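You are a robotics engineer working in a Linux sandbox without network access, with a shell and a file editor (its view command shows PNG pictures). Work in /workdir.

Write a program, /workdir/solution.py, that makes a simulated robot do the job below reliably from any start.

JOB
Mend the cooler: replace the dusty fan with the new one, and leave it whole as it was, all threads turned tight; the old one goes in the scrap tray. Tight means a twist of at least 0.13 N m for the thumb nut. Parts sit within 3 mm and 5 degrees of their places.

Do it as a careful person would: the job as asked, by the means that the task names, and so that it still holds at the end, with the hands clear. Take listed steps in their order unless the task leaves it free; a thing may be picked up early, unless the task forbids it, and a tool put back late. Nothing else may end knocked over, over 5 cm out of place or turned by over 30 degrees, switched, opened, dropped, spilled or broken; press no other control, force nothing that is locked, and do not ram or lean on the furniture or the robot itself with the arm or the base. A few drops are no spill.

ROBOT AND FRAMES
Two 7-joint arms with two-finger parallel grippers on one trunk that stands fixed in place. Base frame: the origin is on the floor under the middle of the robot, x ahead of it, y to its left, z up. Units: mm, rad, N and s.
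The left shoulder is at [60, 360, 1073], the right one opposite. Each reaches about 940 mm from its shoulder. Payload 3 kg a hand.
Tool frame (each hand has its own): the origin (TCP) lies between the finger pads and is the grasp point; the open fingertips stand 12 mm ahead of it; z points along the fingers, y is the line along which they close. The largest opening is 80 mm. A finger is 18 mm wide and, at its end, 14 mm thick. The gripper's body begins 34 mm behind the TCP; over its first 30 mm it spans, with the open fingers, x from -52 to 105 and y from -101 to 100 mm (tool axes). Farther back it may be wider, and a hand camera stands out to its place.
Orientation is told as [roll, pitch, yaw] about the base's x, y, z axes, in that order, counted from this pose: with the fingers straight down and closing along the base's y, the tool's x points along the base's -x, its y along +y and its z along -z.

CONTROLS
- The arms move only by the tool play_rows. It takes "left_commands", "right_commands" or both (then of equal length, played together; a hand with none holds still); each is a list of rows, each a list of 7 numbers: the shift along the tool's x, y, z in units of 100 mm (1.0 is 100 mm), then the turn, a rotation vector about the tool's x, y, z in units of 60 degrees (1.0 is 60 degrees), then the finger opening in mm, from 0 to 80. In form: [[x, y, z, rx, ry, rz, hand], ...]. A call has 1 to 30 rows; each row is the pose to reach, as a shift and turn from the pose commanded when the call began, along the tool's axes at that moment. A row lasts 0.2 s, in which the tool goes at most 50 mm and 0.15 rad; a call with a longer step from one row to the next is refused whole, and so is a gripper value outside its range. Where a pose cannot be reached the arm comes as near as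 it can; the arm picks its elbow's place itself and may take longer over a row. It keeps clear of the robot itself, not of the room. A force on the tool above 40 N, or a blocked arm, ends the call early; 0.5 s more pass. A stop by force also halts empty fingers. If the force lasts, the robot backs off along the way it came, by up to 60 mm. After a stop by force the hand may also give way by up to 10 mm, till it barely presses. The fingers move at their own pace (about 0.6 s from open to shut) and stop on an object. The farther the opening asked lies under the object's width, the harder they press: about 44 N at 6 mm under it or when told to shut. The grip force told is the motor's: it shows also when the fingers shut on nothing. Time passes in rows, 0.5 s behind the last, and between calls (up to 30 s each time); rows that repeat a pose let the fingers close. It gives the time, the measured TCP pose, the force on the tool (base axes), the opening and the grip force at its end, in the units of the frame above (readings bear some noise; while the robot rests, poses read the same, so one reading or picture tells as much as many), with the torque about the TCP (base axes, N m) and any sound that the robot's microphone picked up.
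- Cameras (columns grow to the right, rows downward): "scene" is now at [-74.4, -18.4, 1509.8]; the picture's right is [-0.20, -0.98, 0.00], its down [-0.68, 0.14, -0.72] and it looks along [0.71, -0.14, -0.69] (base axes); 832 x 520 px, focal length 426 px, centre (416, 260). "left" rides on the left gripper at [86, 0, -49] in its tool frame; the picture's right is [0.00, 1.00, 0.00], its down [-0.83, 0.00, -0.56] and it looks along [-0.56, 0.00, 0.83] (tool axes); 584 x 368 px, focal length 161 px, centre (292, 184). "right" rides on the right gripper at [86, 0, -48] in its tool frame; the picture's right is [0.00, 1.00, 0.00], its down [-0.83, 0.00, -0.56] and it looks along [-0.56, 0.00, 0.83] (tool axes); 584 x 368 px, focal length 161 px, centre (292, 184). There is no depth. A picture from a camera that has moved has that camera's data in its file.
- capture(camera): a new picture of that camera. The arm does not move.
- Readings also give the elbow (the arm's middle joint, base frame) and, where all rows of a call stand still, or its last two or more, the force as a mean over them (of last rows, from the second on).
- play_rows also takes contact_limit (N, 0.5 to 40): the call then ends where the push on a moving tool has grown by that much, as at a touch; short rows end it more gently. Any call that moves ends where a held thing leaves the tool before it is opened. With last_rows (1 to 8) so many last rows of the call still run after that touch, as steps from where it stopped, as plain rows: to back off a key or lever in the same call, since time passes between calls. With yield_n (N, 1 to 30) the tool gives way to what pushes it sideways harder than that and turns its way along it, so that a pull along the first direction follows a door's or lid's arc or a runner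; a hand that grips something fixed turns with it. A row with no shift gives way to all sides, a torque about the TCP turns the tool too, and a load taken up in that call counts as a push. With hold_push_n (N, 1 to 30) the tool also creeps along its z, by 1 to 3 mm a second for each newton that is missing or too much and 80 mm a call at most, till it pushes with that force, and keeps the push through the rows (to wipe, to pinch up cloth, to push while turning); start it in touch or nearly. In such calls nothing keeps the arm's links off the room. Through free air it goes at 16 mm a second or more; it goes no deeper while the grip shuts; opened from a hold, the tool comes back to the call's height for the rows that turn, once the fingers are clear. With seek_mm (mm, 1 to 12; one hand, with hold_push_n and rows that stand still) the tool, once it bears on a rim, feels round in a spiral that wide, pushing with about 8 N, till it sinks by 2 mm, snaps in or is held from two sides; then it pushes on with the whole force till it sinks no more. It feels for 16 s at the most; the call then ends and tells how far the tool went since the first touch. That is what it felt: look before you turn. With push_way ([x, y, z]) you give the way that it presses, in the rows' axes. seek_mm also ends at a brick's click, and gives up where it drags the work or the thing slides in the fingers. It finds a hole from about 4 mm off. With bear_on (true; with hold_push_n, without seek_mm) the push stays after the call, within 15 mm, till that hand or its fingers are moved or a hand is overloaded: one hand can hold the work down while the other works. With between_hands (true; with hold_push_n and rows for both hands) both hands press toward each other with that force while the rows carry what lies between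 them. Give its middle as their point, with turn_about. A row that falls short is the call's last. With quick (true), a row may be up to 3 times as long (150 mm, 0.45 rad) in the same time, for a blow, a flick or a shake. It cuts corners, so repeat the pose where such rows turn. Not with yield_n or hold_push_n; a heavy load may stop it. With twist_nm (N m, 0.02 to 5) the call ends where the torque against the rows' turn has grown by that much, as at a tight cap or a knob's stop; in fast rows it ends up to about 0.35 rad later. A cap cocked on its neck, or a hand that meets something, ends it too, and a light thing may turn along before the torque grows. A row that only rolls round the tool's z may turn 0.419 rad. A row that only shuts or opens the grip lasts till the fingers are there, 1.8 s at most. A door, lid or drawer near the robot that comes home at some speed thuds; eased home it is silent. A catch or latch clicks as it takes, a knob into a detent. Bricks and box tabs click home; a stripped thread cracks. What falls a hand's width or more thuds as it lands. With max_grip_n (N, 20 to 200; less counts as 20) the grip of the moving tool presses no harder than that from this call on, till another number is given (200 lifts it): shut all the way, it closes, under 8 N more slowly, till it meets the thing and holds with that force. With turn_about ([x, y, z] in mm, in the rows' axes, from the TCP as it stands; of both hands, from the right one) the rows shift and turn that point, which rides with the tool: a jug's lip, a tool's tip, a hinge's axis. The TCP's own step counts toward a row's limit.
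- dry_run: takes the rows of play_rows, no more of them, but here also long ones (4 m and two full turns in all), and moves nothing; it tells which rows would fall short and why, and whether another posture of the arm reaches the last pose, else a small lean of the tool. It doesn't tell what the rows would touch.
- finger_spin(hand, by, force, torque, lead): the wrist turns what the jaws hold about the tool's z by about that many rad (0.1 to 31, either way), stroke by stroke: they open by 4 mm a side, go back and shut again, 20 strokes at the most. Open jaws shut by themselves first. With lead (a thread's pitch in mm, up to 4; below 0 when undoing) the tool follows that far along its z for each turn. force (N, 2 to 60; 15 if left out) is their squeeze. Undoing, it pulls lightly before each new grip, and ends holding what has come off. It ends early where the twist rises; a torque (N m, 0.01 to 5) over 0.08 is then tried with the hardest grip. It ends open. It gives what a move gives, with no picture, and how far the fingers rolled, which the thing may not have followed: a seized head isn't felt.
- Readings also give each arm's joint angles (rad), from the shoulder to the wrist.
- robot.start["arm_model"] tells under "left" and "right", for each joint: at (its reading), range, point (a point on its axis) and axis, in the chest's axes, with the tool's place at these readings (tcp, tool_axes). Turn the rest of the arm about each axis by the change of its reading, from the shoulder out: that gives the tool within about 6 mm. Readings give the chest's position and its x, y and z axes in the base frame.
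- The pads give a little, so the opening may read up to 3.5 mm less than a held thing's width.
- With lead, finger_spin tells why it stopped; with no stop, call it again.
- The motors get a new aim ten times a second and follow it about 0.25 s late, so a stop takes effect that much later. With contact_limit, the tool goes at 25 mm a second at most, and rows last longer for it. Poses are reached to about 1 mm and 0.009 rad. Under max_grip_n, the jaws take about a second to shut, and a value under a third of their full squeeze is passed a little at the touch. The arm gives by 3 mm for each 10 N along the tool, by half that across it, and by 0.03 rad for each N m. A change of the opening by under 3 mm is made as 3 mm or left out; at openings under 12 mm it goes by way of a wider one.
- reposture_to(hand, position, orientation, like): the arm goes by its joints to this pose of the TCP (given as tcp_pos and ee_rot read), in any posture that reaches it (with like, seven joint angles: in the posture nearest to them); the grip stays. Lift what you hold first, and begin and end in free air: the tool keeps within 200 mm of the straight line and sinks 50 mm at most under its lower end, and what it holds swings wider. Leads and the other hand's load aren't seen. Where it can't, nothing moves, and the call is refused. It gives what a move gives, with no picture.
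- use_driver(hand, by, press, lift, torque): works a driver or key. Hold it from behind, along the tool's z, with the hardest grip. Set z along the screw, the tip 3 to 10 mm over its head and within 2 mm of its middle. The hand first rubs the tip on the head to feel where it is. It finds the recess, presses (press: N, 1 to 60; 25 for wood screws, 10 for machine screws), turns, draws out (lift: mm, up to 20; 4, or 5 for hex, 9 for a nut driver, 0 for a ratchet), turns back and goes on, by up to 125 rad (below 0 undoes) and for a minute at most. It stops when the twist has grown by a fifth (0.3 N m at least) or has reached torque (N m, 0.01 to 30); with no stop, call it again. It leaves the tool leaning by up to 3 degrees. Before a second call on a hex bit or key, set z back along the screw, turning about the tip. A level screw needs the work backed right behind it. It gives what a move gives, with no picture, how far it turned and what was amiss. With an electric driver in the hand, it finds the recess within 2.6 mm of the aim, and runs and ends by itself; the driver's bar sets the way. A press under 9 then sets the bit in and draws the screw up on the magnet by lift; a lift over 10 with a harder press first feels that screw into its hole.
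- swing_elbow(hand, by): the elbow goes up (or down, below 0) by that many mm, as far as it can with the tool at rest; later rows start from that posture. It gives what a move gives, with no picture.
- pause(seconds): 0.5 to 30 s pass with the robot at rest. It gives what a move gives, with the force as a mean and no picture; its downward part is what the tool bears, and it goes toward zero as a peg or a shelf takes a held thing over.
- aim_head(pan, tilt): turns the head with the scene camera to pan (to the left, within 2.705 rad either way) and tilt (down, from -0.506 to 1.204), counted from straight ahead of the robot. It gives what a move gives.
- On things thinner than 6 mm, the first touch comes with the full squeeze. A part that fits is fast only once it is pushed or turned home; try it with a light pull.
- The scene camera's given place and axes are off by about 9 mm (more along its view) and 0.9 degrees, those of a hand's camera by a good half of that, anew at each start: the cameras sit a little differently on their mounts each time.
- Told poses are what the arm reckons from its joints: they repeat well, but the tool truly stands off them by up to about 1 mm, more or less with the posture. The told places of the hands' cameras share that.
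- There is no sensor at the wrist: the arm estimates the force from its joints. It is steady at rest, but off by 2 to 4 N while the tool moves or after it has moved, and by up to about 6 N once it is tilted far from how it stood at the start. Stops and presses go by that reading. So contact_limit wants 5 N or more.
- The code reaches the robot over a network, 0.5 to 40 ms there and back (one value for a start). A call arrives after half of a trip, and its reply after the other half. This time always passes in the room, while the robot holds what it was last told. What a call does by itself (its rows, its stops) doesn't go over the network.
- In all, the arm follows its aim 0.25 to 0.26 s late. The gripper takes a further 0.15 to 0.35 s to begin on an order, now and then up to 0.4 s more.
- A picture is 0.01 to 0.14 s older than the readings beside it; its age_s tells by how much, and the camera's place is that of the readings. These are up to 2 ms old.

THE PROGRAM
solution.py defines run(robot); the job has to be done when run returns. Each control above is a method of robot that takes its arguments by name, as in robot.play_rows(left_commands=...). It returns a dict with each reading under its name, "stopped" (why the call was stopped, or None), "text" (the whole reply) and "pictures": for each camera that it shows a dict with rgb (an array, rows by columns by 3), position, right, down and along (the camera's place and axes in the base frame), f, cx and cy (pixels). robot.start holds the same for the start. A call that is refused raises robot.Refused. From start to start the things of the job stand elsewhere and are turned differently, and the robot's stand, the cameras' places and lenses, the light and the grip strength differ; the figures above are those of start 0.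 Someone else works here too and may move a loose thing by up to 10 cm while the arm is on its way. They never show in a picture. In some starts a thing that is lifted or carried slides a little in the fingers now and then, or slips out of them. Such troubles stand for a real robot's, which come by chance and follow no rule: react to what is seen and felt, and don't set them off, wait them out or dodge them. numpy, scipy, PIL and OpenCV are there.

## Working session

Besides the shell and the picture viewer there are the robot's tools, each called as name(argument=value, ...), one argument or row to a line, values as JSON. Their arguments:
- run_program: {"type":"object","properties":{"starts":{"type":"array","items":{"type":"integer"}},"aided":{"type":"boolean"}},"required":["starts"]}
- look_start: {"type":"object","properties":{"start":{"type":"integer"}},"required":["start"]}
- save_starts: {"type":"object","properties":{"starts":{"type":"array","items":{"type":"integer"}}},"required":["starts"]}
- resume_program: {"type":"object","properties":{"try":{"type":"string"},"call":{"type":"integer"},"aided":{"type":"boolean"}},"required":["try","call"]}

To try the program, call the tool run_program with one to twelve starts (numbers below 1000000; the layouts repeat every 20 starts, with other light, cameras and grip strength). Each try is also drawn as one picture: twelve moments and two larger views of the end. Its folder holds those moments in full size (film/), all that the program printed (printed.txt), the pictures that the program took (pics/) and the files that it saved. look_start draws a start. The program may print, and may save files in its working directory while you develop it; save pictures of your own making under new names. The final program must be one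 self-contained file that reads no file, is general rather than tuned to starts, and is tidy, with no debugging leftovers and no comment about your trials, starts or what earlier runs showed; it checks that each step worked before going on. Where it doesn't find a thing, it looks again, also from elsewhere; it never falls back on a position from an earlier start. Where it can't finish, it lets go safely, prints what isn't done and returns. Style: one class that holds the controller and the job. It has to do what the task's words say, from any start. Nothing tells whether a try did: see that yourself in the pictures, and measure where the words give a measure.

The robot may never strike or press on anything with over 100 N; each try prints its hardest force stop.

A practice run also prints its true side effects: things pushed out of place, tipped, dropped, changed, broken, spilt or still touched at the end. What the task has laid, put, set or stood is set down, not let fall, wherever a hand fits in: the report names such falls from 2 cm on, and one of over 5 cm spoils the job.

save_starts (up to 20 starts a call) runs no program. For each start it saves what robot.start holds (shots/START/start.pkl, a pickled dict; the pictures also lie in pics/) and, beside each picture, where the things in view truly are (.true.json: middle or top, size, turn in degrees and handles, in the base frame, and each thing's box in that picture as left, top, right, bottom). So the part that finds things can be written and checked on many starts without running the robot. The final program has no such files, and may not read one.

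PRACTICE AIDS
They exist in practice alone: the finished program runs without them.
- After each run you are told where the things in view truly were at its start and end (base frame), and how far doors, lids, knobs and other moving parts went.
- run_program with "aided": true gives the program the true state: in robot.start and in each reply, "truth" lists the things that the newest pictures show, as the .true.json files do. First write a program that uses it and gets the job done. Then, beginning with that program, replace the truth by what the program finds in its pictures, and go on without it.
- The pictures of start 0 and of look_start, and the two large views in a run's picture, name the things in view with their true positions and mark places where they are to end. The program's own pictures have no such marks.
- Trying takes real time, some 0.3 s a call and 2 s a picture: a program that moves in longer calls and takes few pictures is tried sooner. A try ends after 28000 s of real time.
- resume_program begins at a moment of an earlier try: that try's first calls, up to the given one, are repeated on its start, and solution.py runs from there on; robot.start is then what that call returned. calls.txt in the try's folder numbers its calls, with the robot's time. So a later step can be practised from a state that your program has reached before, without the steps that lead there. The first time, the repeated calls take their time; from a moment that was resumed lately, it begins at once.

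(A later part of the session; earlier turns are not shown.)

```bash
cd /workdir && ls && ls runs | tail -15 && cat dev/main.py
```

```text
dev
pics
runs
shots
solution.py
start0
v
020_start15
020_start19
020_start7
021_start20
021_start22
021_start24
021_start25
021_start27
021_start29
021_start30
021_start31
021_start32
021_start34
021_start35
021_start39
"""Mends a laptop cooler: takes it apart, swaps the dusty fan for the new one and rebuilds it.

Poses are 4 x 4 matrices in the base frame (mm, rad). A hand's pose has its origin at the TCP, z up
along the fingers, y along their closing line and the camera on its -x side. The board's pose has
its origin on the table, midway between the two studs. Things are found by fitting their known
edges to the pictures of the hand's camera.
"""
from contextlib import suppress
from itertools import product
from types import SimpleNamespace

import cv2
import numpy as np
from numpy import pi
from numpy.linalg import inv, norm
from scipy.spatial.transform import Rotation


# ---------------------------------------------------------------------------------------- poses

def frame(shift=(0, 0, 0), turn=(0, 0, 0)):
    pose = np.eye(4)
    pose[:3, :3], pose[:3, 3] = Rotation.from_rotvec(turn).as_matrix(), shift
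    return pose


def place(x, y, z, yaw=0.0, pitch=0.0):
    return frame((x, y, z), (0, 0, yaw)) @ frame(turn=(0, pitch, 0))


def above(pose, height):
    return frame((0, 0, height)) @ pose


def apply(pose, points):
    return np.asarray(points, float) @ pose[:3, :3].T + pose[:3, 3]


def heading(pose):
    return np.arctan2(pose[1, 0], pose[0, 0])


def between(start, end):
    """The shift and the turn that lead from one pose to another, in the first one's axes."""
    step = inv(start) @ end
    return step[:3, 3], Rotation.from_matrix(step[:3, :3]).as_rotvec()


def apart(one, other):
    return norm(one[:2, 3] - other[:2, 3])


# --------------------------------------------------------------------------------------- shapes
# A shape has one row for each edge point: x, y, z, the outward normal, the height of the wall
# under the edge, and a tint: weights on the log of r, g and b that score higher inside than out.

BRIGHT, DARK, BLACK = (0.33, 0.33, 0.33), (-0.33, -0.33, -0.33), (0.5, 0, -1.1)
BRASS, COPPER, STEEL = (0.5, 0.8, -0.7), (0.9, 0, -0.9), (0, 0.3, 1.2)
BLUE, RED = (-1, 0, 1), (1, -0.5, -0.5)


def line(corners, z, tint, wall=0, gap=2):
    """Edge points along a line that runs anticlockwise round a face."""
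    corners, rows = np.array(corners, float), []
    for start, end in zip(corners, corners[1:]):
        length = norm(end - start)
        way, count = (end - start) / length, max(1, round(length / gap))
        rows += [[*(start + way * length * (k + 0.5) / count), z, way[1], -way[0], wall, *tint]
                 for k in range(count)]
    return np.array(rows)


def box(x0, x1, y0, y1, z, tint, wall=0, gap=2):
    return line([(x0, y0), (x1, y0), (x1, y1), (x0, y1), (x0, y0)], z, tint, wall, gap)


def ring(x, y, radius, z, tint, count, wall=0, arc=(0, 2 * pi)):
    angles = arc[0] + (np.arange(count) + 0.5) / count * (arc[1] - arc[0])
    return np.array([[x + radius * c, y + radius * s, z, c, s, wall, *tint]
                     for c, s in zip(np.cos(angles), np.sin(angles))])


def moved(shape, shift):
    return shape + np.r_[shift, np.zeros(6)]


def fan_case(tint, wall):
    return np.vstack([line([(-2, -27), (29, -27), (29, 27), (-2, 27)], 12, tint, wall, 3),
                      ring(-2, 0, 27, 12, tint, 24, wall, (pi / 2, 3 * pi / 2))])


NUT = np.vstack([ring(0, 0, 9, 13, BRASS, 28), ring(0, 0, 1.75, 13, DARK, 12)])
BAR_OUTLINE = line([(6.1, -34), (6.1, 34), (4, 37.5), (-4, 37.5), (-6.1, 34), (-6.1, -34),
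                    (-4, -37.5), (4, -37.5), (6.1, -34)], 4, STEEL, gap=3)
BAR = np.vstack([BAR_OUTLINE, ring(0, 30, 1.9, 4, DARK, 16), ring(0, -30, 1.9, 4, DARK, 16)])
PIPE = np.vstack([
    line([(6.6, -65.2), (9.4, -59.6), (26.2, -50.9), (29.7, -46.6), (31.5, -41), (31.5, -10),
          (30.5, -4.6), (27.8, 0.3), (20, 4.8)], 16, COPPER, 3),
    line([(19.2, -4.9), (22.3, -11), (22.3, -38), (19.5, -44), (2.8, -51.7), (-3, -63.8)],
         16, COPPER, 3),
    line([(15.2, 15.2), (-15.2, 15.2), (-15.2, -15.2), (15.2, -15.2)], 12, COPPER, 9.5),
    line([(-6, -66.7), (-13.4, -66.7), (-13.4, -121.3), (-6, -121.3)], 13, COPPER, 1)])
NEW_FAN = np.vstack([fan_case(BLACK, 12), ring(0, 0, 7.9, 11, BRIGHT, 28)])
OLD_FAN = np.vstack([fan_case(BRIGHT, 0), ring(0, 0, 18.2, 11.8, DARK, 36),
                     ring(0, 0, 9.3, 11, BRIGHT, 20)])
TRAY = line([(54, -52), (54, 52), (47, 59), (-47, 59), (-54, 52), (-54, -52), (-47, -59), (47, -59),
             (54, -52)], 21, RED, wall=19, gap=4)

SCREW_PADS = [(-80, 52), (-80, -38), (-80, -124), (22, -42), (24, 52)]
BOARD_MARKS = np.vstack([ring(x, y, 3.75, 13.8, BRIGHT, 14) for x, y in SCREW_PADS]
                        + [moved(NUT, (0, y, 34)) for y in (30, -30)]
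                        + [moved(OLD_FAN[-56:], (-36, -94, 14))])
BOARD = np.vstack([box(-86, 30, -131, 57, 14, BLUE, gap=6), moved(PIPE[::2], (0, 0, 14)),
                   BOARD_MARKS[70:]])


# -------------------------------------------------------------------------------------- pictures

def project(view, points):
    local = apply(inv(view.camera), points)
    return local[..., :2] / np.maximum(local[..., 2:], 1) * view.focal + view.centre


def sample(image, pixels, mode=cv2.INTER_LINEAR):
    grid = np.asarray(pixels, np.float32).reshape(len(pixels), -1, 2)
    return cv2.remap(image, grid, None, mode).reshape(pixels.shape[:-1] + image.shape[2:])


def tone(rgb):
    return np.log(np.maximum(rgb, 0) + 12)


def plan_view(view, centre, z, cells, cell):
    """The picture and its mask, redrawn on a level plane: rows along x, columns along y."""
    steps = np.arange(-cells, cells + 1) * cell
    points = np.stack(np.broadcast_arrays(centre[0] + steps[:, None], centre[1] + steps, z), -1)
    pixels = project(view, points)
    return sample(view.rgb, pixels), sample(view.mask, pixels, cv2.INTER_NEAREST)


def search(view, shape, centre, span, yaws, cell, count):
    """The likeliest level poses of a shape within span of a centre, by edge correlation."""
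    rim, cells = int(norm(shape[:, :2], axis=1).max() / cell) + 3, int(span / cell)
    size, layers = cv2.getOptimalDFTSize(2 * (cells + rim) + 1), []
    for key in np.unique(shape[:, [2, 6, 7, 8]], axis=0):
        image, mask = plan_view(view, centre, centre[2] + key[0], cells + rim, cell)
        slope = -np.dstack(np.gradient(cv2.GaussianBlur(tone(image) @ key[1:], (0, 0), 1)))
        slope *= cv2.erode(mask, np.ones((7, 7)))[..., None] / (norm(slope, axis=2)[..., None] + 0.04)
        layers.append((shape[(shape[:, [2, 6, 7, 8]] == key).all(1)],
                       np.fft.rfft2(slope, (size, size), (0, 1))))
    scores = []
    for yaw in yaws:
        turn, total = place(0, 0, 0, yaw)[:2, :2].T, 0
        for edges, spectrum in layers:
            stencil = np.zeros((size, size, 2))
            np.add.at(stencil, tuple(np.round(edges[:, :2] @ turn / cell).astype(int).T),
                      edges[:, 3:5] @ turn)
            total = total + (spectrum * np.fft.rfft2(stencil, axes=(0, 1)).conj()).sum(2)
        scores.append(np.fft.irfft2(total, (size, size))[rim:rim + 2 * cells + 1,
                                                         rim:rim + 2 * cells + 1])
    best, which, poses = np.max(scores, 0), np.argmax(scores, 0), []
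    for _ in range(count):
        i, j = np.unravel_index(best.argmax(), best.shape)
        poses.append(place(*(centre + np.array([i - cells, j - cells, 0]) * cell), yaws[which[i, j]]))
        best[max(0, i - 6):i + 7, max(0, j - 6):j + 7] = -np.inf
    return poses


def trace(view, shape, pose, reach):
    """Looks up to reach pixels across each of a shape's edge points for the edge in the picture."""
    points, normals = shape[:, :3].copy(), np.c_[shape[:, 3:5], np.zeros(len(shape))]
    facing = ((apply(inv(pose), view.camera[:3, 3]) - points) * normals).sum(1) > 0
    points[:, 2] -= shape[:, 5] * facing
    pixels = project(view, apply(pose, points))
    along = project(view, apply(pose, points + 0.1 * np.cross((0, 0, 1), normals))) - pixels
    along /= norm(along, axis=1)[:, None] + 1e-12
    across = along[:, ::-1] * (1, -1)
    outward = project(view, apply(pose, points + 0.1 * normals)) - pixels
    across *= np.sign((outward * across).sum(1))[:, None]

    offsets = np.arange(-reach - 1.5, reach + 1.6, 0.25)
    strip = pixels[:, None] + across[:, None] * offsets[:, None]
    seen = sample(view.mask, strip, cv2.INTER_NEAREST).all(1)
    colours = sum(sample(view.rgb, strip + side * along[:, None], cv2.INTER_CUBIC)
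                  for side in (-0.7, 0.7)) / 2
    tints = (tone(colours) * shape[:, None, 6:]).sum(2)
    drops, offsets, each = tints[:, :-8] - tints[:, 8:], offsets[4:-4], np.arange(len(shape))
    peak = (drops * (1 - 0.4 * (offsets / reach) ** 2))[:, 2:-2].argmax(1) + 2
    contrast = drops[each, peak]

    # Blur mixes colours linearly, so the edge's exact place is taken from the plain colours.
    steps = colours[:, :-8] - colours[:, 8:]
    steps = (steps * steps[each, peak][:, None]).sum(2)
    for _ in range(3):
        peak = np.clip(peak + steps[each[:, None], peak[:, None] + (-1, 0, 1)].argmax(1) - 1,
                       1, len(offsets) - 2)
    before, top, after = (steps[each, peak + k] for k in (-1, 0, 1))
    bend = np.minimum(before - 2 * top + after, -1e-9)
    offset = offsets[peak] + 0.25 * np.clip(0.5 * (before - after) / bend, -1, 1)

    weights = (seen & (contrast > 0.12)) * np.minimum(1, contrast / 0.4)
    return SimpleNamespace(
        points=points, pixels=pixels + across * offset[:, None], across=across * weights[:, None],
        quality=((weights > 0) & (abs(offset) < 0.8)).sum() / max(seen.sum(), len(shape) / 2))


def misfit(view, edges, pose):
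    return ((project(view, apply(pose, edges.points)) - edges.pixels) * edges.across).sum(1)


def solve(residuals, spread, outlier):
    """Robust least squares, for unknowns that are expected to lie within their spread of zero."""
    spread, x, unit = np.array(spread, float), np.zeros(len(spread)), np.eye(len(spread))
    for _ in range(5):
        errors = residuals(x * spread)
        slopes = np.array([(residuals((x + 1e-3 * e) * spread) - errors) / 1e-3 for e in unit])
        weighted = slopes * 4 / (1 + (errors / outlier) ** 2)
        x -= np.linalg.solve(weighted @ slopes.T + unit, weighted @ errors + x)
    return x * spread


def fit(views, shape, pose, spread):
    """Refines a pose; gives it with the share of edge points that the poorest view bears out."""
    for reach in (4, 3, 2, 1.5):
        traces = [trace(view, shape, pose, reach) for view in views]

        def residuals(x):
            trial = pose @ frame(x[:3], x[3:])
            return np.concatenate([misfit(*pair, trial) for pair in zip(views, traces)])

        step = solve(residuals, spread, reach / 4)
        pose = pose @ frame(step[:3], step[3:])
    return pose, min(trace(view, shape, pose, 2).quality for view in views)


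def best_fit(views, shape, poses, spread):
    return max((fit(views, shape, pose, spread) for pose in poses),
               key=lambda result: result[1], default=(None, 0))


def fit_leaning(views, shape, pose, spin):
    """Fits a thing that may lean and lie higher or lower than a pose that the first view gave."""
    ray = views[0].camera[:3, 3] - pose[:3, 3]
    trials = [frame(ray / ray[2] * rise) @ pose @ frame(turn=(roll, pitch, 0))
              for rise, roll, pitch in product(range(-18, 19, 3), *[(0, -0.12, 0.12, -0.27, 0.27)] * 2)]
    trials.sort(key=lambda trial: -sum(trace(view, shape[::2], trial, 2).quality for view in views))
    return best_fit(views, shape, trials[:6], (5, 5, 5, 0.1, 0.1, spin))


# ---------------------------------------------------------------------------------- the cooler

def thing(name, shape, grips, seat=None, turns=(0,), **traits):
    """A thing of the job. Grips are (hand's pose on it, width); those as wide as the first one
    serve at the seat. Turns are those that leave the thing the same."""
    defaults = dict(
        top=12,       # how high it is
        seat_gap=80,  # the jaws' opening where it sits on the board
        catch=0,      # how high it stays when it misses its pins or studs
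        play=1,       # how far off it may be lowered onto them
        thread=0,     # how high it stands at the start of its thread
        rock=0.002,   # how far it may lean where it lies
        pose=None, held=None)
    return SimpleNamespace(name=name, shape=shape, grips=grips, seat=seat, turns=turns,
                           **{**defaults, **traits})


NUT_GRIPS = [(place(0, 0, 14.3, pi / 2), 18)]
BAR_GRIPS = [(place(0, 0, 17.5, pi / 2), 6), (place(0, 0, 17.5), 24)]
PIPE_GRIPS = [(place(26.8, -26, 21, pi / 2), 9), (place(26.8, -26, 21, -pi / 2), 9),
              (place(2, -94, 17), 54.6), (place(2, -94, 17, pi), 54.6)]
FAN_GRIPS = ([(place(8, 0, 15, yaw), 54) for yaw in (0, pi)]
             + [(place(0, 0, 15, yaw), 58) for yaw in (pi / 2, -pi / 2)])

# What stands fixed on the table, as low corner, high corner and height in the board's frame: the
# base plate, the circuit board, its memory slot, its ports, the fan's pins and the studs.
FIXTURES = [((-96, -154), (40, 69), 5), ((-86, -131), (30, 57), 15), ((-74, -31), (-46, 47), 20),
            ((-41, 41), (17, 60), 22), ((-64, -120), (-55, -68), 27), ((-3, -33), (3, 33), 43)]
TRAY_FLOOR = 4

TABLE_GUESS = 740
SHOULDERS = {"left": (60, 360), "right": (60, -360)}
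RESTS = {"left": (400, 400, 1080), "right": (500, -290, 1050)}
REACH = (270, 795)
FINGERTIP = 12
DOWN = np.diag([-1.0, 1, -1, 1])  # from a hand's pose to the robot's tool frame, and back
HAND_OUTLINE = [(-105, -20, 34), (-105, 20, 34)] + [(x, y, 34) for x in (-20, 20)
                                                    for y in (-100, -50, 0, 50, 100)]

OVERVIEWS = [(480, -150), (560, -40), (420, -280), (420, 20)]
CALIBRATION_VIEWS = [(-15, 50, 100), (-15, -140, 100), (-70, -90, 80), (-10, -10, 95, pi / 2),
                     (-110, 10, 95, pi / 2, 0.3), (-70, -42, 90, pi, 0.45), (-70, -20, 80, pi),
                     (-20, -70, 90, pi / 2)]
LOOKOUTS = [(-40, -40, 170), (-20, 140, 170), (-20, -200, 170), (-130, -120, 170), (-130, 100, 170),
            (20, 260, 170), (-60, 0, 120, pi / 2), (-60, -60, 120, pi)]
MAP_CELLS, MAP_CELL = 150, 3.0

STROKE, PITCH, TIGHT = 1.2, 0.7, (0.18, 0.15)
PECKS = [(0, 0)] + [(r * np.cos(a), r * np.sin(a)) for r in (1, 2)
                    for a in np.arange(6 * r) * pi / 3 / r]
GOOD_FIT, SURE_FIT, TRIES = 0.5, 0.63, 10


class CoolerRepair:
    """Drives the arms and does the job, one checked step after the other."""

    def __init__(self, robot):
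        self.robot, self.reading = robot, robot.start
        self.aim, self.jaws = {}, {}
        for self.hand in SHOULDERS:
            self.adopt_reading()
        self.mount = {hand: np.eye(4) for hand in SHOULDERS}
< truncated lines 335-691 >
...lace(*pose[:2, 3], TABLE_GUESS, heading(pose))
                return
        raise RuntimeError("the cooler is not in sight")

    def calibrate(self):
        """Finds the board's pose and the camera's true seat on the hand, from views all round."""
        views, traces = [], []
        for spot in CALIBRATION_VIEWS:
            view = self.look_from(self.board @ place(*spot))
            poses = [search(view, BOARD_MARKS, above(self.board, z)[:3, 3], 32,
                            heading(self.board) + np.array([-0.04, 0, 0.04]), 1, 1)[0]
                     for z in (-10, 0, 10)]
            pose, quality = best_fit([view], BOARD_MARKS, poses, (5, 5, 8, 0.02, 0.02, 0.05))
            if quality > GOOD_FIT:
                views.append(view)
                traces.append(trace(view, BOARD_MARKS, pose, 2))
        if len(views) < 5:
            raise RuntimeError("the cooler could not be measured")

        def residuals(x):
            error, board = frame(x[:3], x[3:6]), self.board @ place(*x[6:])
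            return np.concatenate([
                misfit(SimpleNamespace(**{**vars(view), "camera": view.camera @ error}), edges, board)
                for view, edges in zip(views, traces)])

        for outlier in (5, 1, 0.5, 0.5):
            step = solve(residuals, (5, 5, 8, 0.02, 0.02, 0.02, 8, 8, 5, 0.04), outlier)
            self.mount["right"] = self.mount["right"] @ frame(step[:3], step[3:6])
            self.board = self.board @ place(*step[6:])
            for view in views:
                view.camera = view.camera @ frame(step[:3], step[3:6])
            if outlier < 5:
                traces = [trace(view, BOARD_MARKS, self.board, 2) for view in views]
        if np.median([edges.quality for edges in traces]) < GOOD_FIT:
            raise RuntimeError("the views of the cooler do not agree")

    def locate(self, sought):
        """Measures where a thing lies from two close views, and hunts for it if it has gone."""
        ruled_out = []
        for attempt in range(TRIES):
            hand, turn, grip, _, gap = self.choose_grip(sought)
            pose = sought.pose @ place(0, 0, 0, turn) @ grip
            pose = place(*pose[:3, 3], heading(pose) if hand == "right" else 0)
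            views = [self.look_from(pose @ place(50, 0, 55), max(gap, 50)),
                     self.look_from(above(pose, 30), max(gap, 50))]
            pose, quality = self.measure(sought, views)
            if quality > GOOD_FIT:
                shifted, sought.pose = apart(pose, sought.pose) > 8, pose
                if not shifted or hand != "right":
                    return
            else:
                ruled_out += [sought.pose] * (attempt > 0)
                self.hunt(sought, views[0], ruled_out)
        raise RuntimeError(f"the {sought.name} could not be measured")

    def measure(self, sought, views):
        """Fits a thing near its known place: level if that is borne out, else leaning."""
        shape, level = sought.shape, place(*sought.pose[:3, 3], heading(sought.pose))
        spread = [5, 5, 2, sought.rock, sought.rock, 1e-4 if sought.thread else 0.1]
        if sought is self.bar and self.seated(sought):
            # The studs fill the bar's holes, and without these its height can't be told.
            shape, spread[2], level[2, 3] = BAR_OUTLINE, 0.01, (self.board @ sought.seat)[2, 3]
        yaws = self.yaws(sought, heading(level), 0.3)
        found = search(views[0], shape, level[:3, 3], 12, yaws, 1, 1)[0]
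        pose, quality = best_fit(views, shape, [level, found], spread)
        if quality < SURE_FIT:
            leaning, leaning_quality = fit_leaning(views, sought.shape, found, spread[5])
            if leaning_quality > max(SURE_FIT, quality + 0.08):
                return leaning, leaning_quality
        return pose, quality

    def hunt(self, sought, view, ruled_out=()):
        """Looks for a thing in a picture, then from one lookout after the other."""
        near, span = (self.board, 330) if sought.pose is None else (sought.pose, 130)
        lookouts = sorted((self.board @ place(*spot) for spot in LOOKOUTS),
                          key=lambda pose: apart(pose, near))
        twins = [other.pose for other in (*self.nuts, self.old_fan)
                 if sought.thread and other is not sought]
        spread, best = (5, 5, 0.1, 0.002, 0.002, 1e-4 if sought.thread else 0.1), (None, 0)
        for count, lookout in enumerate([None] + lookouts):
            if lookout is not None:
                view, near, span = self.look_from(lookout), lookout, 200
            poses = [pose for z in (0, 14, 26) for pose in search(
                view, sought.shape, (*near[:2, 3], self.board[2, 3] + z), span,
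                self.yaws(sought, 0, pi), max(1.5, span / 130), 3)
                if all(apart(pose, other) > 12 for other in (*twins, *ruled_out))]
            best = max(best, best_fit([view], sought.shape, poses, spread), key=lambda r: r[1])
            if best[1] > max(0.75 - 0.05 * count, 0.55):
                sought.pose = best[0]
                return
        raise RuntimeError(f"the {sought.name} is not in sight")

    def yaws(self, sought, middle, half):
        if sought.thread:
            return [heading(self.board)]
        half = min(half, pi / len(sought.turns))
        return middle + np.linspace(-half, half, 2 * int(half / 0.11) + 1)

    # ---------------------------------------------------------------------------------- the table

    def survey(self):
        """Maps how much bare table lies round each place, and where big things stand up."""
        view = self.look_from(self.board @ place(-60, 0, 260), 14)
        self.map_centre, self.failed_grips = self.board[:2, 3], []
        image, mask = plan_view(view, self.map_centre, self.board[2, 3], MAP_CELLS, MAP_CELL)
        tones = cv2.GaussianBlur(tone(image), (0, 0), 1)
        brightness = tones.mean(2)
        border = apply(self.board, box(-120, 60, -170, 100, 0, DARK)[:, :3])
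        table = np.median(tones[self.cells(border)], 0)
        hue = norm(tones - brightness[..., None] - table + table.mean(), axis=2)
        plain = (mask > 0) & (hue < 0.12) & (norm(np.gradient(brightness), axis=0) < 0.035)
        _, labels = cv2.connectedComponents(cv2.erode(plain.astype(np.uint8), np.ones((3, 3))))
        sizes = np.bincount(labels[self.cells(border)], minlength=labels.max() + 1)
        bare = (labels > 0) & (sizes[labels] > 10)
        self.room = cv2.distanceTransform(bare.astype(np.uint8), cv2.DIST_L2, 5) * MAP_CELL
        big = cv2.morphologyEx((~bare).astype(np.uint8), cv2.MORPH_OPEN, np.ones((15, 15)))
        big[:MAP_CELLS + int(70 / MAP_CELL)] = 0
        _, labels = cv2.connectedComponents(big)
        big *= np.isin(labels, labels[-1])
        self.tall = cv2.distanceTransform(big, cv2.DIST_L2, 5) * MAP_CELL
        return view

    def cells(self, points):
        index = np.round((points[..., :2] - self.map_centre) / MAP_CELL).astype(int) + MAP_CELLS
        return tuple(np.moveaxis(np.clip(index, 0, 2 * MAP_CELLS), -1, 0))

    def height(self, pose):
        return pose[2, 3] - self.board[2, 3]

    def crowding(self, pose):
        """How far the gripper's body would reach into a leaflet, which leans back as it rises."""
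        if self.tall is None:
            return 0
        depth = self.tall[self.cells(apply(pose, HAND_OUTLINE))].max()
        return max(0, depth - 0.35 * (self.height(pose) + 34))

    def skyline(self, part, pose, margin, points=None):
        """For a part's outline (or the points) at a pose: the height of the known things near."""
        points = apply(pose, part.shape[:, :3] if points is None else points)
        blocks = [(self.board, *fixture) for fixture in FIXTURES]
        blocks += [(other.pose, other.shape[:, :2].min(0), other.shape[:, :2].max(0),
                    self.height(other.pose) + other.top)
                   for other in self.things if other is not part and other.pose is not None]
        tops = np.zeros(len(points))
        for origin, low, high, top in blocks:
            local = apply(inv(origin), points)[:, :2]
            near = ((local + margin > low) & (local - margin < high)).all(1)
            tops = np.maximum(tops, near * top)
        return tops

    def free_spot(self, part, tried):
        """A nearby place on the bare table with room for the held part and the fingers."""
        now = self.told() @ inv(part.held)
        level = place(0, 0, self.board[2, 3], heading(now))
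        fingers = [(x, side * (self.load_width / 2 + 18), 0) for x in (-9, 9) for side in (-1, 1)]
        outline = np.vstack([apply(level, part.shape[::3, :3]), apply(level @ part.held, fingers)])
        steps = np.arange(-400, 401, 10)
        spots = np.stack(np.meshgrid(steps, steps), -1).reshape(-1, 2) + self.map_centre
        room = self.room[self.cells(spots[:, None] + outline[:, :2])].min(1)
        reach = norm(spots + (level @ part.held)[:2, 3] - SHOULDERS["right"], axis=1)
        cost = (norm(spots - now[:2, 3], axis=1) - 6 * np.minimum(room, 22)
                + 3 * np.maximum(0, abs(reach - 530) - 180))
        for k in np.argsort(cost):
            spot = frame((*spots[k], 0)) @ level
            hand = spot @ part.held
            if (room[k] > 6 and self.strain(hand) < 10 and reach[k] < REACH[1] - 20
                    and hand[1, 3] > SHOULDERS["right"][1] + 30
                    and self.crowding(hand) == 0 and not self.skyline(part, spot, 15).any()
                    and all(apart(spot, other) > 50 for other in tried)):
                return spot
        raise RuntimeError(f"the table has no room for the {part.name}")

    # ------------------------------------------------------------------------------------- motion

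    def told(self):
        turn = Rotation.from_euler("xyz", self.reading[self.hand + "_ee_rot"])
        return frame(self.reading[self.hand + "_tcp_pos"], turn.as_rotvec())

    def adopt_reading(self):
        self.aim[self.hand] = self.told()
        self.jaws[self.hand] = min(80, self.reading[self.hand + "_width"])

    def wrist(self, pose, hand):
        """How far a pose turns the wrist from the middle of its range."""
        x, y = pose[:2, 3] - SHOULDERS[hand]
        return (heading(pose) - np.arctan2(y, x) - 0.8 + pi) % (2 * pi) - pi

    def strain(self, pose, hand=None):
        """How awkward a pose is for an arm: 10 and more where it is out of reach."""
        hand = hand or self.hand
        reach, wrist = norm(pose[:2, 3] - SHOULDERS[hand]), abs(self.wrist(pose, hand))
        beyond = max(REACH[0] - reach, reach - REACH[1], 100 * (wrist - 2.4))
        return 0.3 * wrist + (20 + beyond if beyond > 0 else 0)

    def spell(self, pose):
        """A pose as x, y, z, yaw and pitch, with the yaw unwound as the wrist will have it."""
        x, y = pose[:2, 3] - SHOULDERS[self.hand]
        yaw = np.arctan2(y, x) + 0.8 + self.wrist(pose, self.hand)
        return np.array([*pose[:3, 3], yaw, -np.arcsin(pose[2, 0])])

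    def play(self, steps, **limits):
        """Plays (pose, opening) steps as one call. True if it ran to its end."""
        start, rows = self.aim[self.hand] @ DOWN, []
        for pose, jaws in steps:
            shift, turn = between(start, pose @ DOWN)
            rows.append([*shift / 100, *turn * 3 / pi, jaws])
        rows = np.round(rows, 3)
        self.reading = self.robot.play_rows(**{self.hand + "_commands": rows.tolist()}, **limits)
        aim = start @ frame(rows[-1, :3] * 100, rows[-1, 3:6] * pi / 3) @ DOWN
        if self.reading["stopped"]:
            aim[2, 3] = self.told()[2, 3]
        shift, turn = between(aim, self.told())
        arrived = norm(shift) < 3 and norm(turn) < 0.05
        self.aim[self.hand], self.jaws[self.hand] = aim if arrived else self.told(), rows[-1, 6]
        return arrived and not self.reading["stopped"]

    def set_jaws(self, opening):
        self.play([(self.aim[self.hand], opening)])

    def move(self, poses, step=45, jaws=None, rests=0, **limits):
        """Goes through the poses in straight lines. True if it got to the last."""
        rows = [self.spell(self.aim[self.hand])]
        for end in map(self.spell, poses):
            way = end - rows[-1]
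            count = int(np.ceil(max(norm(way[:3]) / step, norm(way[3:]) / 0.13) - 1e-3))
            rows += list(np.linspace(rows[-1], end, count + 1)[1:])
        steps = [(place(*row), self.jaws[self.hand] if jaws is None else jaws)
                 for row in (rows[1:] or rows) + rows[-1:] * rests]
        return all(self.play(steps[k:k + 30], **limits) for k in range(0, len(steps), 30))

    def travel(self, pose, jaws):
        """Takes the empty hand to a pose by way of a safe height, and lets it come to rest."""
        for safe in (70, 130):
            start = self.aim[self.hand]
            if safe > 70 or apart(start, pose) > 8 or np.cos(heading(start) - heading(pose)) < 0.7:
                path = [above(end, max(0, safe - self.height(end))) for end in (start, pose)]
                if not self.move(path, jaws=jaws) and self.reading["stopped"]:
                    continue
                self.raise_elbow()
            if self.move([pose], jaws=jaws, rests=2) or not self.reading["stopped"]:
                return
        raise RuntimeError("the arm met something on its way")

    def raise_elbow(self):
        """Sets the elbow upright again where turns of the wrist have made it lean aside."""
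        pose, joints = self.aim[self.hand], self.reading[self.hand + "_joint angles"]
        x, y = pose[:2, 3] - SHOULDERS[self.hand]
        elbow = np.subtract(self.reading[self.hand + "_elbow"][:2], SHOULDERS[self.hand])
        if abs(elbow @ (-y, x)) > 25 * np.hypot(x, y):
            bearing = np.arctan2(y, x)
            upright = [bearing, joints[1], 0, joints[3], 0, joints[5], bearing - self.spell(pose)[3]]
            with suppress(self.robot.Refused):
                self.reading = self.robot.reposture_to(
                    hand=self.hand, position=pose[:3, 3].tolist(), like=list(map(float, upright)),
                    orientation=Rotation.from_matrix(pose[:3, :3]).as_euler("xyz").tolist())

    def settle(self, pose):
        """Goes to a pose in free air and takes out the arm's small lag."""
        for _ in range(3):
            self.move([pose], step=10)
            shift, turn = between(self.aim[self.hand], self.told())
            if norm(shift) < 0.35 and norm(turn) < 0.004:
                return
            self.aim[self.hand] = self.aim[self.hand] @ frame(0.7 * shift, 0.7 * turn)
        self.move([pose], step=10)

    def rest(self):
        now = self.aim[self.hand]
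        self.move([above(now, max(0, 150 - self.height(now)))])
        self.travel(place(*RESTS[self.hand]), 80)

    def change_to(self, hand):
        if hand != self.hand:
            self.rest()
            self.hand = hand


def run(robot):
    CoolerRepair(robot).run()
```

```bash
cd /workdir && cat dev/hook.py dev/mk.sh dev/lg.sh dev/off.py dev/mont.py
```

```text
# ---- dev hook
import pickle as _pk, time as _tm, traceback as _tb
_LOG = open('log.txt', 'w'); _PICS = []; _D = [0]; _T = {}
np.set_printoptions(suppress=True, precision=2, linewidth=220)
def _p(*a): print('  ' * _D[0], *a, file=_LOG, flush=True)
def _rel(s, T):
    sh, tu = between(s.board, T); return '(%.1f %.1f %.1f | %.1f %.1f %.1f)' % (*sh, *np.degrees(Rotation.from_rotvec(tu).as_euler('xyz')))
def _fmt(s, a):
    if isinstance(a, SimpleNamespace): return getattr(a, 'name', 'view')
    if isinstance(a, np.ndarray) and a.shape == (4, 4): return _rel(s, a)
    if isinstance(a, (float, np.floating)): return '%.2f' % a
    if isinstance(a, list): return '[%d]' % len(a)
    return str(a)
def _truth(s, part):
    key = part.name.replace('left ', '').replace('right ', '')
    return [(np.round(np.array(t['centre']) - s.board[:3, 3], 1).tolist(), t['yaw'] + 90, t['tilt']) for t in _T.get('t', []) if key in t['name'] and 'centre' in t]
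def _wrap(name, post=None):
    f = getattr(CoolerRepair, name)
    def g(s, *a, **k):
        _p('>', name, *[_fmt(s, x) for x in a], 't=%.0f' % s.reading['time_s']); _D[0] += 1
        try: r = f(s, *a, **k)
        finally: _D[0] -= 1
        if r is not None or post: _p('<', name, _fmt(s, r) if r is not None else '', post(s, *a) if post else '')
        return r
    setattr(CoolerRepair, name, g)
for _n in 'take_off scrap put_on screw_on inspect withdraw pick set_down lay_aside insert tighten turn_nut free_spot'.split(): _wrap(_n)
_wrap('find_board', lambda s: (s.board[:3, 3], heading(s.board)))
_wrap('calibrate', lambda s: (s.board[:3, 3], round(heading(s.board), 4), s.mount['right'][:3, 3], between(np.eye(4), s.mount['right'])[1] * 100))
_wrap('locate', lambda s, p: (_rel(s, p.pose), _truth(s, p)))
_wrap('hunt', lambda s, p, *v: (_rel(s, p.pose), _truth(s, p)))
_wrap('reach_for', lambda s, p, *a: (s.hand, _rel(s, s.told())))
_wrap('check_hold', lambda s, p: (s.reading[s.hand + '_width'], s.reading[s.hand + '_finger_force'], _rel(s, s.told() @ inv(p.held))))
_wrap('feel_down', lambda s, *a: (_rel(s, s.told()), s.reading[s.hand + '_wrist_force'], s.reading[s.hand + '_width']))
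_fit0 = fit; _S = [None]
def fit(views, shape, pose, spread):
    r = _fit0(views, shape, pose, spread)
    if _S[0]: _p('fit', [getattr(v, 'n', -1) for v in views], _rel(_S[0], r[0]), 'q %.2f' % r[1])
    return r
_look0 = CoolerRepair.look
def _look(s):
    v = _look0(s); v.n = len(_PICS)
    _PICS.append(dict(rgb=v.rgb.astype('u1'), mask=np.packbits(v.mask), camera=v.camera, focal=v.focal, centre=v.centre, told=s.told(), hand=s.hand, mount=s.mount[s.hand], board=s.board, width=s.reading[s.hand + '_width'], truth=_T.get('t'), poses={t.name: t.pose for t in s.things}, time=s.reading['time_s']))
    return v
CoolerRepair.look = _look
def _lean(o, hand):
    sh = np.array(SHOULDERS[hand]); x, y = np.array(o[hand + '_tcp_pos'][:2]) - sh
    return round((o[hand + '_elbow'][:2] - sh) @ (-y, x) / np.hypot(x, y)), o[hand + '_elbow'][1]
class _Robot:
    def __init__(s, r): s._r = r; s.start = r.start; s.Refused = r.Refused; s.n = 0
    def __getattr__(s, name):
        f = getattr(s._r, name)
        def g(**k):
            o = f(**k); s.n += 1; t = o.get('truth')
            if t: _T['t'] = t if isinstance(t, list) else t['things']
            if name == 'reposture_to': _p('swing', _lean(s.last, k['hand']), '->', _lean(o, k['hand']), o['stopped'], 'tcp moved', np.round(np.array(o[k['hand'] + '_tcp_pos']) - s.last[k['hand'] + '_tcp_pos'], 1), 'dt %.1f' % (o['time_s'] - s.last['time_s']))
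            if 'right_elbow' in o: s.last = o; _T['ey'] = min(_T.get('ey', 0), o['right_elbow'][1])
            if name == 'finger_spin': _p('spin', k['torque'], o['stopped'], o['right_ee_rot'], o['right_width'], [l[:90] for l in o['text'].split('\n') if 'roll' in l])
            elif o.get('stopped') and not ('contact_limit' in k and 'as much as was asked' in o['stopped']): _p('!! call', s.n, o['stopped'][:200])
            snd = [l for l in o['text'].split('\n') if 'sound' in l.lower() or 'heard' in l.lower() or 'thud' in l.lower()]
            if snd: _p('!! sound', s.n, snd)
            return o
        return g
_play0 = CoolerRepair.play
def _play(s, steps, **k):
    r = _play0(s, steps, **k)
    if not r and not s.reading['stopped']: _p('!! short', s.robot.n, _rel(s, steps[-1][0]), _rel(s, s.told()), s.reading[s.hand + '_joint angles'])
    return r
CoolerRepair.play = _play
_DROP = {}; _RNG = np.random.default_rng(int(_tm.time() * 1000) % 2**31); _move0 = CoolerRepair.move; _carry0 = CoolerRepair.carry; _C = [None]
def _carry(s, part, target):
    key = (part.name, s.height(target) > 10)
    _C[0] = INJECT and _DROP.get(key, 0) < 1 and key
    try: return _carry0(s, part, target)
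    finally: _C[0] = None
def _move(s, poses, step=45, **k):
    if not _C[0] or len(poses) < 5: return _move0(s, poses, step, **k)
    key, _C[0] = _C[0], None; _DROP[key] = _DROP.get(key, 0) + 1; play = s.play
    def cut(steps, **k):
        n = int(_RNG.integers(2, max(3, len(steps) - 2))); steps = [(p, j if i < n else s.load_width + 8) for i, (p, j) in enumerate(steps[:n + 2])]
        play(steps); s.reading[s.hand + '_width'] = 0; _p('!! DROP', key, _rel(s, steps[n][0] @ inv(s.load.held))); s.robot.capture(camera='right'); _p('   truth', _truth(s, s.load)); return False
    s.play = cut
    try: return _move0(s, poses, step, **k)
    finally: del s.play
CoolerRepair.move = _move; CoolerRepair.carry = _carry
def run(robot):
    c = CoolerRepair(_Robot(robot)); _S[0] = c; t0 = _tm.process_time()
    try: c.run()
    except Exception: _p(_tb.format_exc()); print(_tb.format_exc()[-120:])
    _p('END t', c.reading['time_s'], 'cpu', _tm.process_time() - t0, 'calls', c.robot.n, 'pics', len(_PICS), 'elbow y', _T.get('ey'))
    _pk.dump(_PICS, open('views.pkl', 'wb'))
#!/bin/bash
cd /workdir; (cat dev/main.py; echo "INJECT = ${1:-0}"; cat dev/hook.py) > solution.py; python -c "import ast;ast.parse(open('/workdir/solution.py').read())"
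#!/bin/bash
# condensed log
grep -vE "^ *(fit |> locate|> reach_for|> check_hold|> feel_down|> free_spot|> turn_nut|> pick|< pick True|swing|> set_down|< set_down True|spin|< check_hold True|< reach_for True|< free_spot)" /workdir/runs/$1/log.txt | sed 's/^ *//' | cut -c1-${2:-170}
import sys,pickle; sys.path.insert(0,'/workdir/dev')
from main import *
import main
from mont import mont,bright
np.set_printoptions(suppress=True,precision=2,linewidth=200)
def views(run):
    out=[]
    for p in pickle.load(open(f'/workdir/runs/{run}/views.pkl','rb')):
        v=SimpleNamespace(**p); v.rgb=v.rgb.astype('f4'); v.mask=np.unpackbits(v.mask).reshape(v.rgb.shape[:2]); out.append(v)
    return out
def rel(B,T):
    sh,tu=between(B,T); return '(%.2f %.2f %.2f | %.1f %.1f %.1f)'%(*sh,*np.degrees(Rotation.from_rotvec(tu).as_euler('xyz')))
def overlay(view,S,pose,size=420,pad=10):
    e=trace(view,S,pose,2); uv=project(view,apply(pose,e.points)); c=(uv.min(0)+uv.max(0))/2; h=(uv.max(0)-uv.min(0)).max()/2+pad; z=size/2/h
    M=np.array([[z,0,size/2-z*c[0]],[0,z,size/2-z*c[1]]]); im=(view.rgb/255)**.75*255*(.75+.25*view.mask[...,None]); im=cv2.warpAffine(im.astype('u1'),M,(size,size),flags=cv2.INTER_CUBIC)
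    for q,p,a in zip(uv,e.pixels,e.across):
        col=(0,0,255) if norm(a)==0 else (0,255,0) if norm(q-p)<.8 else (255,0,255)
        cv2.circle(im,tuple((M@[*q,1]).round().astype(int).tolist()),1,col,-1)
    cv2.putText(im,'%.2f'%e.quality,(4,14),0,.5,(255,255,0),1); return im
class Fake:
    """replays old shots"""
    Refused=KeyError
    def __init__(s): s.start=pickle.load(open('/workdir/shots/1/start.pkl','rb'))
    def capture(s,camera): return {'pictures':{camera:s.p}}
def old(c,p):
    c.robot.p=p; c.reading=dict(c.reading); c.reading['right_tcp_pos']=p['tcp'][0]; c.reading['right_ee_rot']=Rotation.from_matrix(p['tcp'][1]@DOWN[:3,:3]).as_euler('xyz'); c.reading['right_width']=p.get('width',30); return c.look()
import re,glob
def locates(run):
    """(name, views, pose) for each locate of a run that ended"""
    V=views(run); out=[]; name=None
    for l in open(f'/workdir/runs/{run}/log.txt'):
        m=re.search(r'> locate (.*) t=',l)
        if m: name=m[1].replace('left ','').replace('right ','')
        m=re.search(r'fit \[(\d+), (\d+)\]',l)
        if m: ids=[int(m[1]),int(m[2])]
        m=re.search(r"< locate  \('\((.*?)\)'",l)
        if m:
            x=[float(a) for a in m[1].replace('|','').split()]; B=V[ids[0]].board
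            out.append(SimpleNamespace(run=run,name=name,ids=ids,views=[V[i] for i in ids],x=x,B=B,pose=B@frame(x[:3],Rotation.from_euler('xyz',x[3:],degrees=True).as_rotvec())))
    return out
def offsets(L,S,groups,reach=2):
    """mean outward offset (mm) and z offset of groups of points"""
    from scipy.optimize import least_squares
    rows=[]
    for l in L:
        for v in l.views:
            e=trace(v,S,l.pose,reach); n=np.c_[S[:,3:5],np.zeros(len(S))]
            d=lambda D: ((project(v,apply(l.pose,e.points+D))-project(v,apply(l.pose,e.points)))*e.across).sum(1)
            rows.append(np.c_[d(n),d(np.array([0,0,1.])),-misfit(v,e,l.pose),norm(e.across,axis=1)])
    R=np.array(rows)
    for name,g in groups:
        r=R[:,g].reshape(-1,4); k=r[:,3]>0
        if k.sum()<4: print('   ',name,'none'); continue
        r=r[k]; x=least_squares(lambda x:np.r_[r[:,:2]@x-r[:,2],x[1]*.3],[0,0],loss='cauchy',f_scale=.3).x; x1=least_squares(lambda x:r[:,0]*x-r[:,2],[0],loss='cauchy',f_scale=.3).x
        print('   ',name,'found %.2f w %.2f out %.2f | out %.2f z %.2f res %.2f'%(k.mean(),r[:,3].mean(),x1[0],*x,np.median(abs(r[:,:2]@x-r[:,2])/r[:,3])))
import sys,pickle,numpy as np,cv2
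from PIL import Image
def mont(ims,cols,out,scale=1):
    ims=[cv2.resize(np.ascontiguousarray(i),None,fx=scale,fy=scale,interpolation=cv2.INTER_CUBIC) for i in ims]
    h=max(i.shape[0] for i in ims); w=max(i.shape[1] for i in ims)
    rows=-(-len(ims)//cols); W=np.zeros((rows*h,cols*w,3),np.uint8)
    for k,i in enumerate(ims):
        if i.ndim==2: i=np.dstack([i]*3)
        W[k//cols*h:k//cols*h+i.shape[0],k%cols*w:k%cols*w+i.shape[1]]=i
    Image.fromarray(W).save(out)
def ortho(p,z,x0,x1,y0,y1,res=0.25):
    xs=np.arange(x1,x0,-res); ys=np.arange(y1,y0,-res)
    X,Y=np.meshgrid(xs,ys,indexing='ij'); P=np.stack([X,Y,np.full_like(X,z)],-1)-p['position']
    d=P@p['along']; u=p['cx']+p['f']*(P@p['right'])/d; v=p['cy']+p['f']*(P@p['down'])/d
    return cv2.remap(p['rgb'],(u-.5).astype('f4'),(v-.5).astype('f4'),cv2.INTER_CUBIC)
def grid(im,x0,x1,y0,y1,res,step=10):
    im=im.copy()
    for x in range(int(np.ceil(x0/step))*step,int(x1)+1,step):
        r=int(round((x1-x)/res)); 
        if 0<=r<im.shape[0]: im[r,::4]=(0,255,0); cv2.putText(im,str(x),(2,r-2),0,0.4,(255,255,0),1)
    for y in range(int(np.ceil(y0/step))*step,int(y1)+1,step):
        c=int(round((y1-y)/res)); 
        if 0<=c<im.shape[1]: im[::4,c]=(0,255,0); cv2.putText(im,str(y),(c+1,10),0,0.35,(255,255,0),1)
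    return im
def bright(im,g=0.7):
    im=im.astype('f4'); m=im.reshape(-1,3).mean(0); im=im*(m.mean()/m)**0.7
    return (255*np.clip(im/255,0,1)**g).astype('u1')
```

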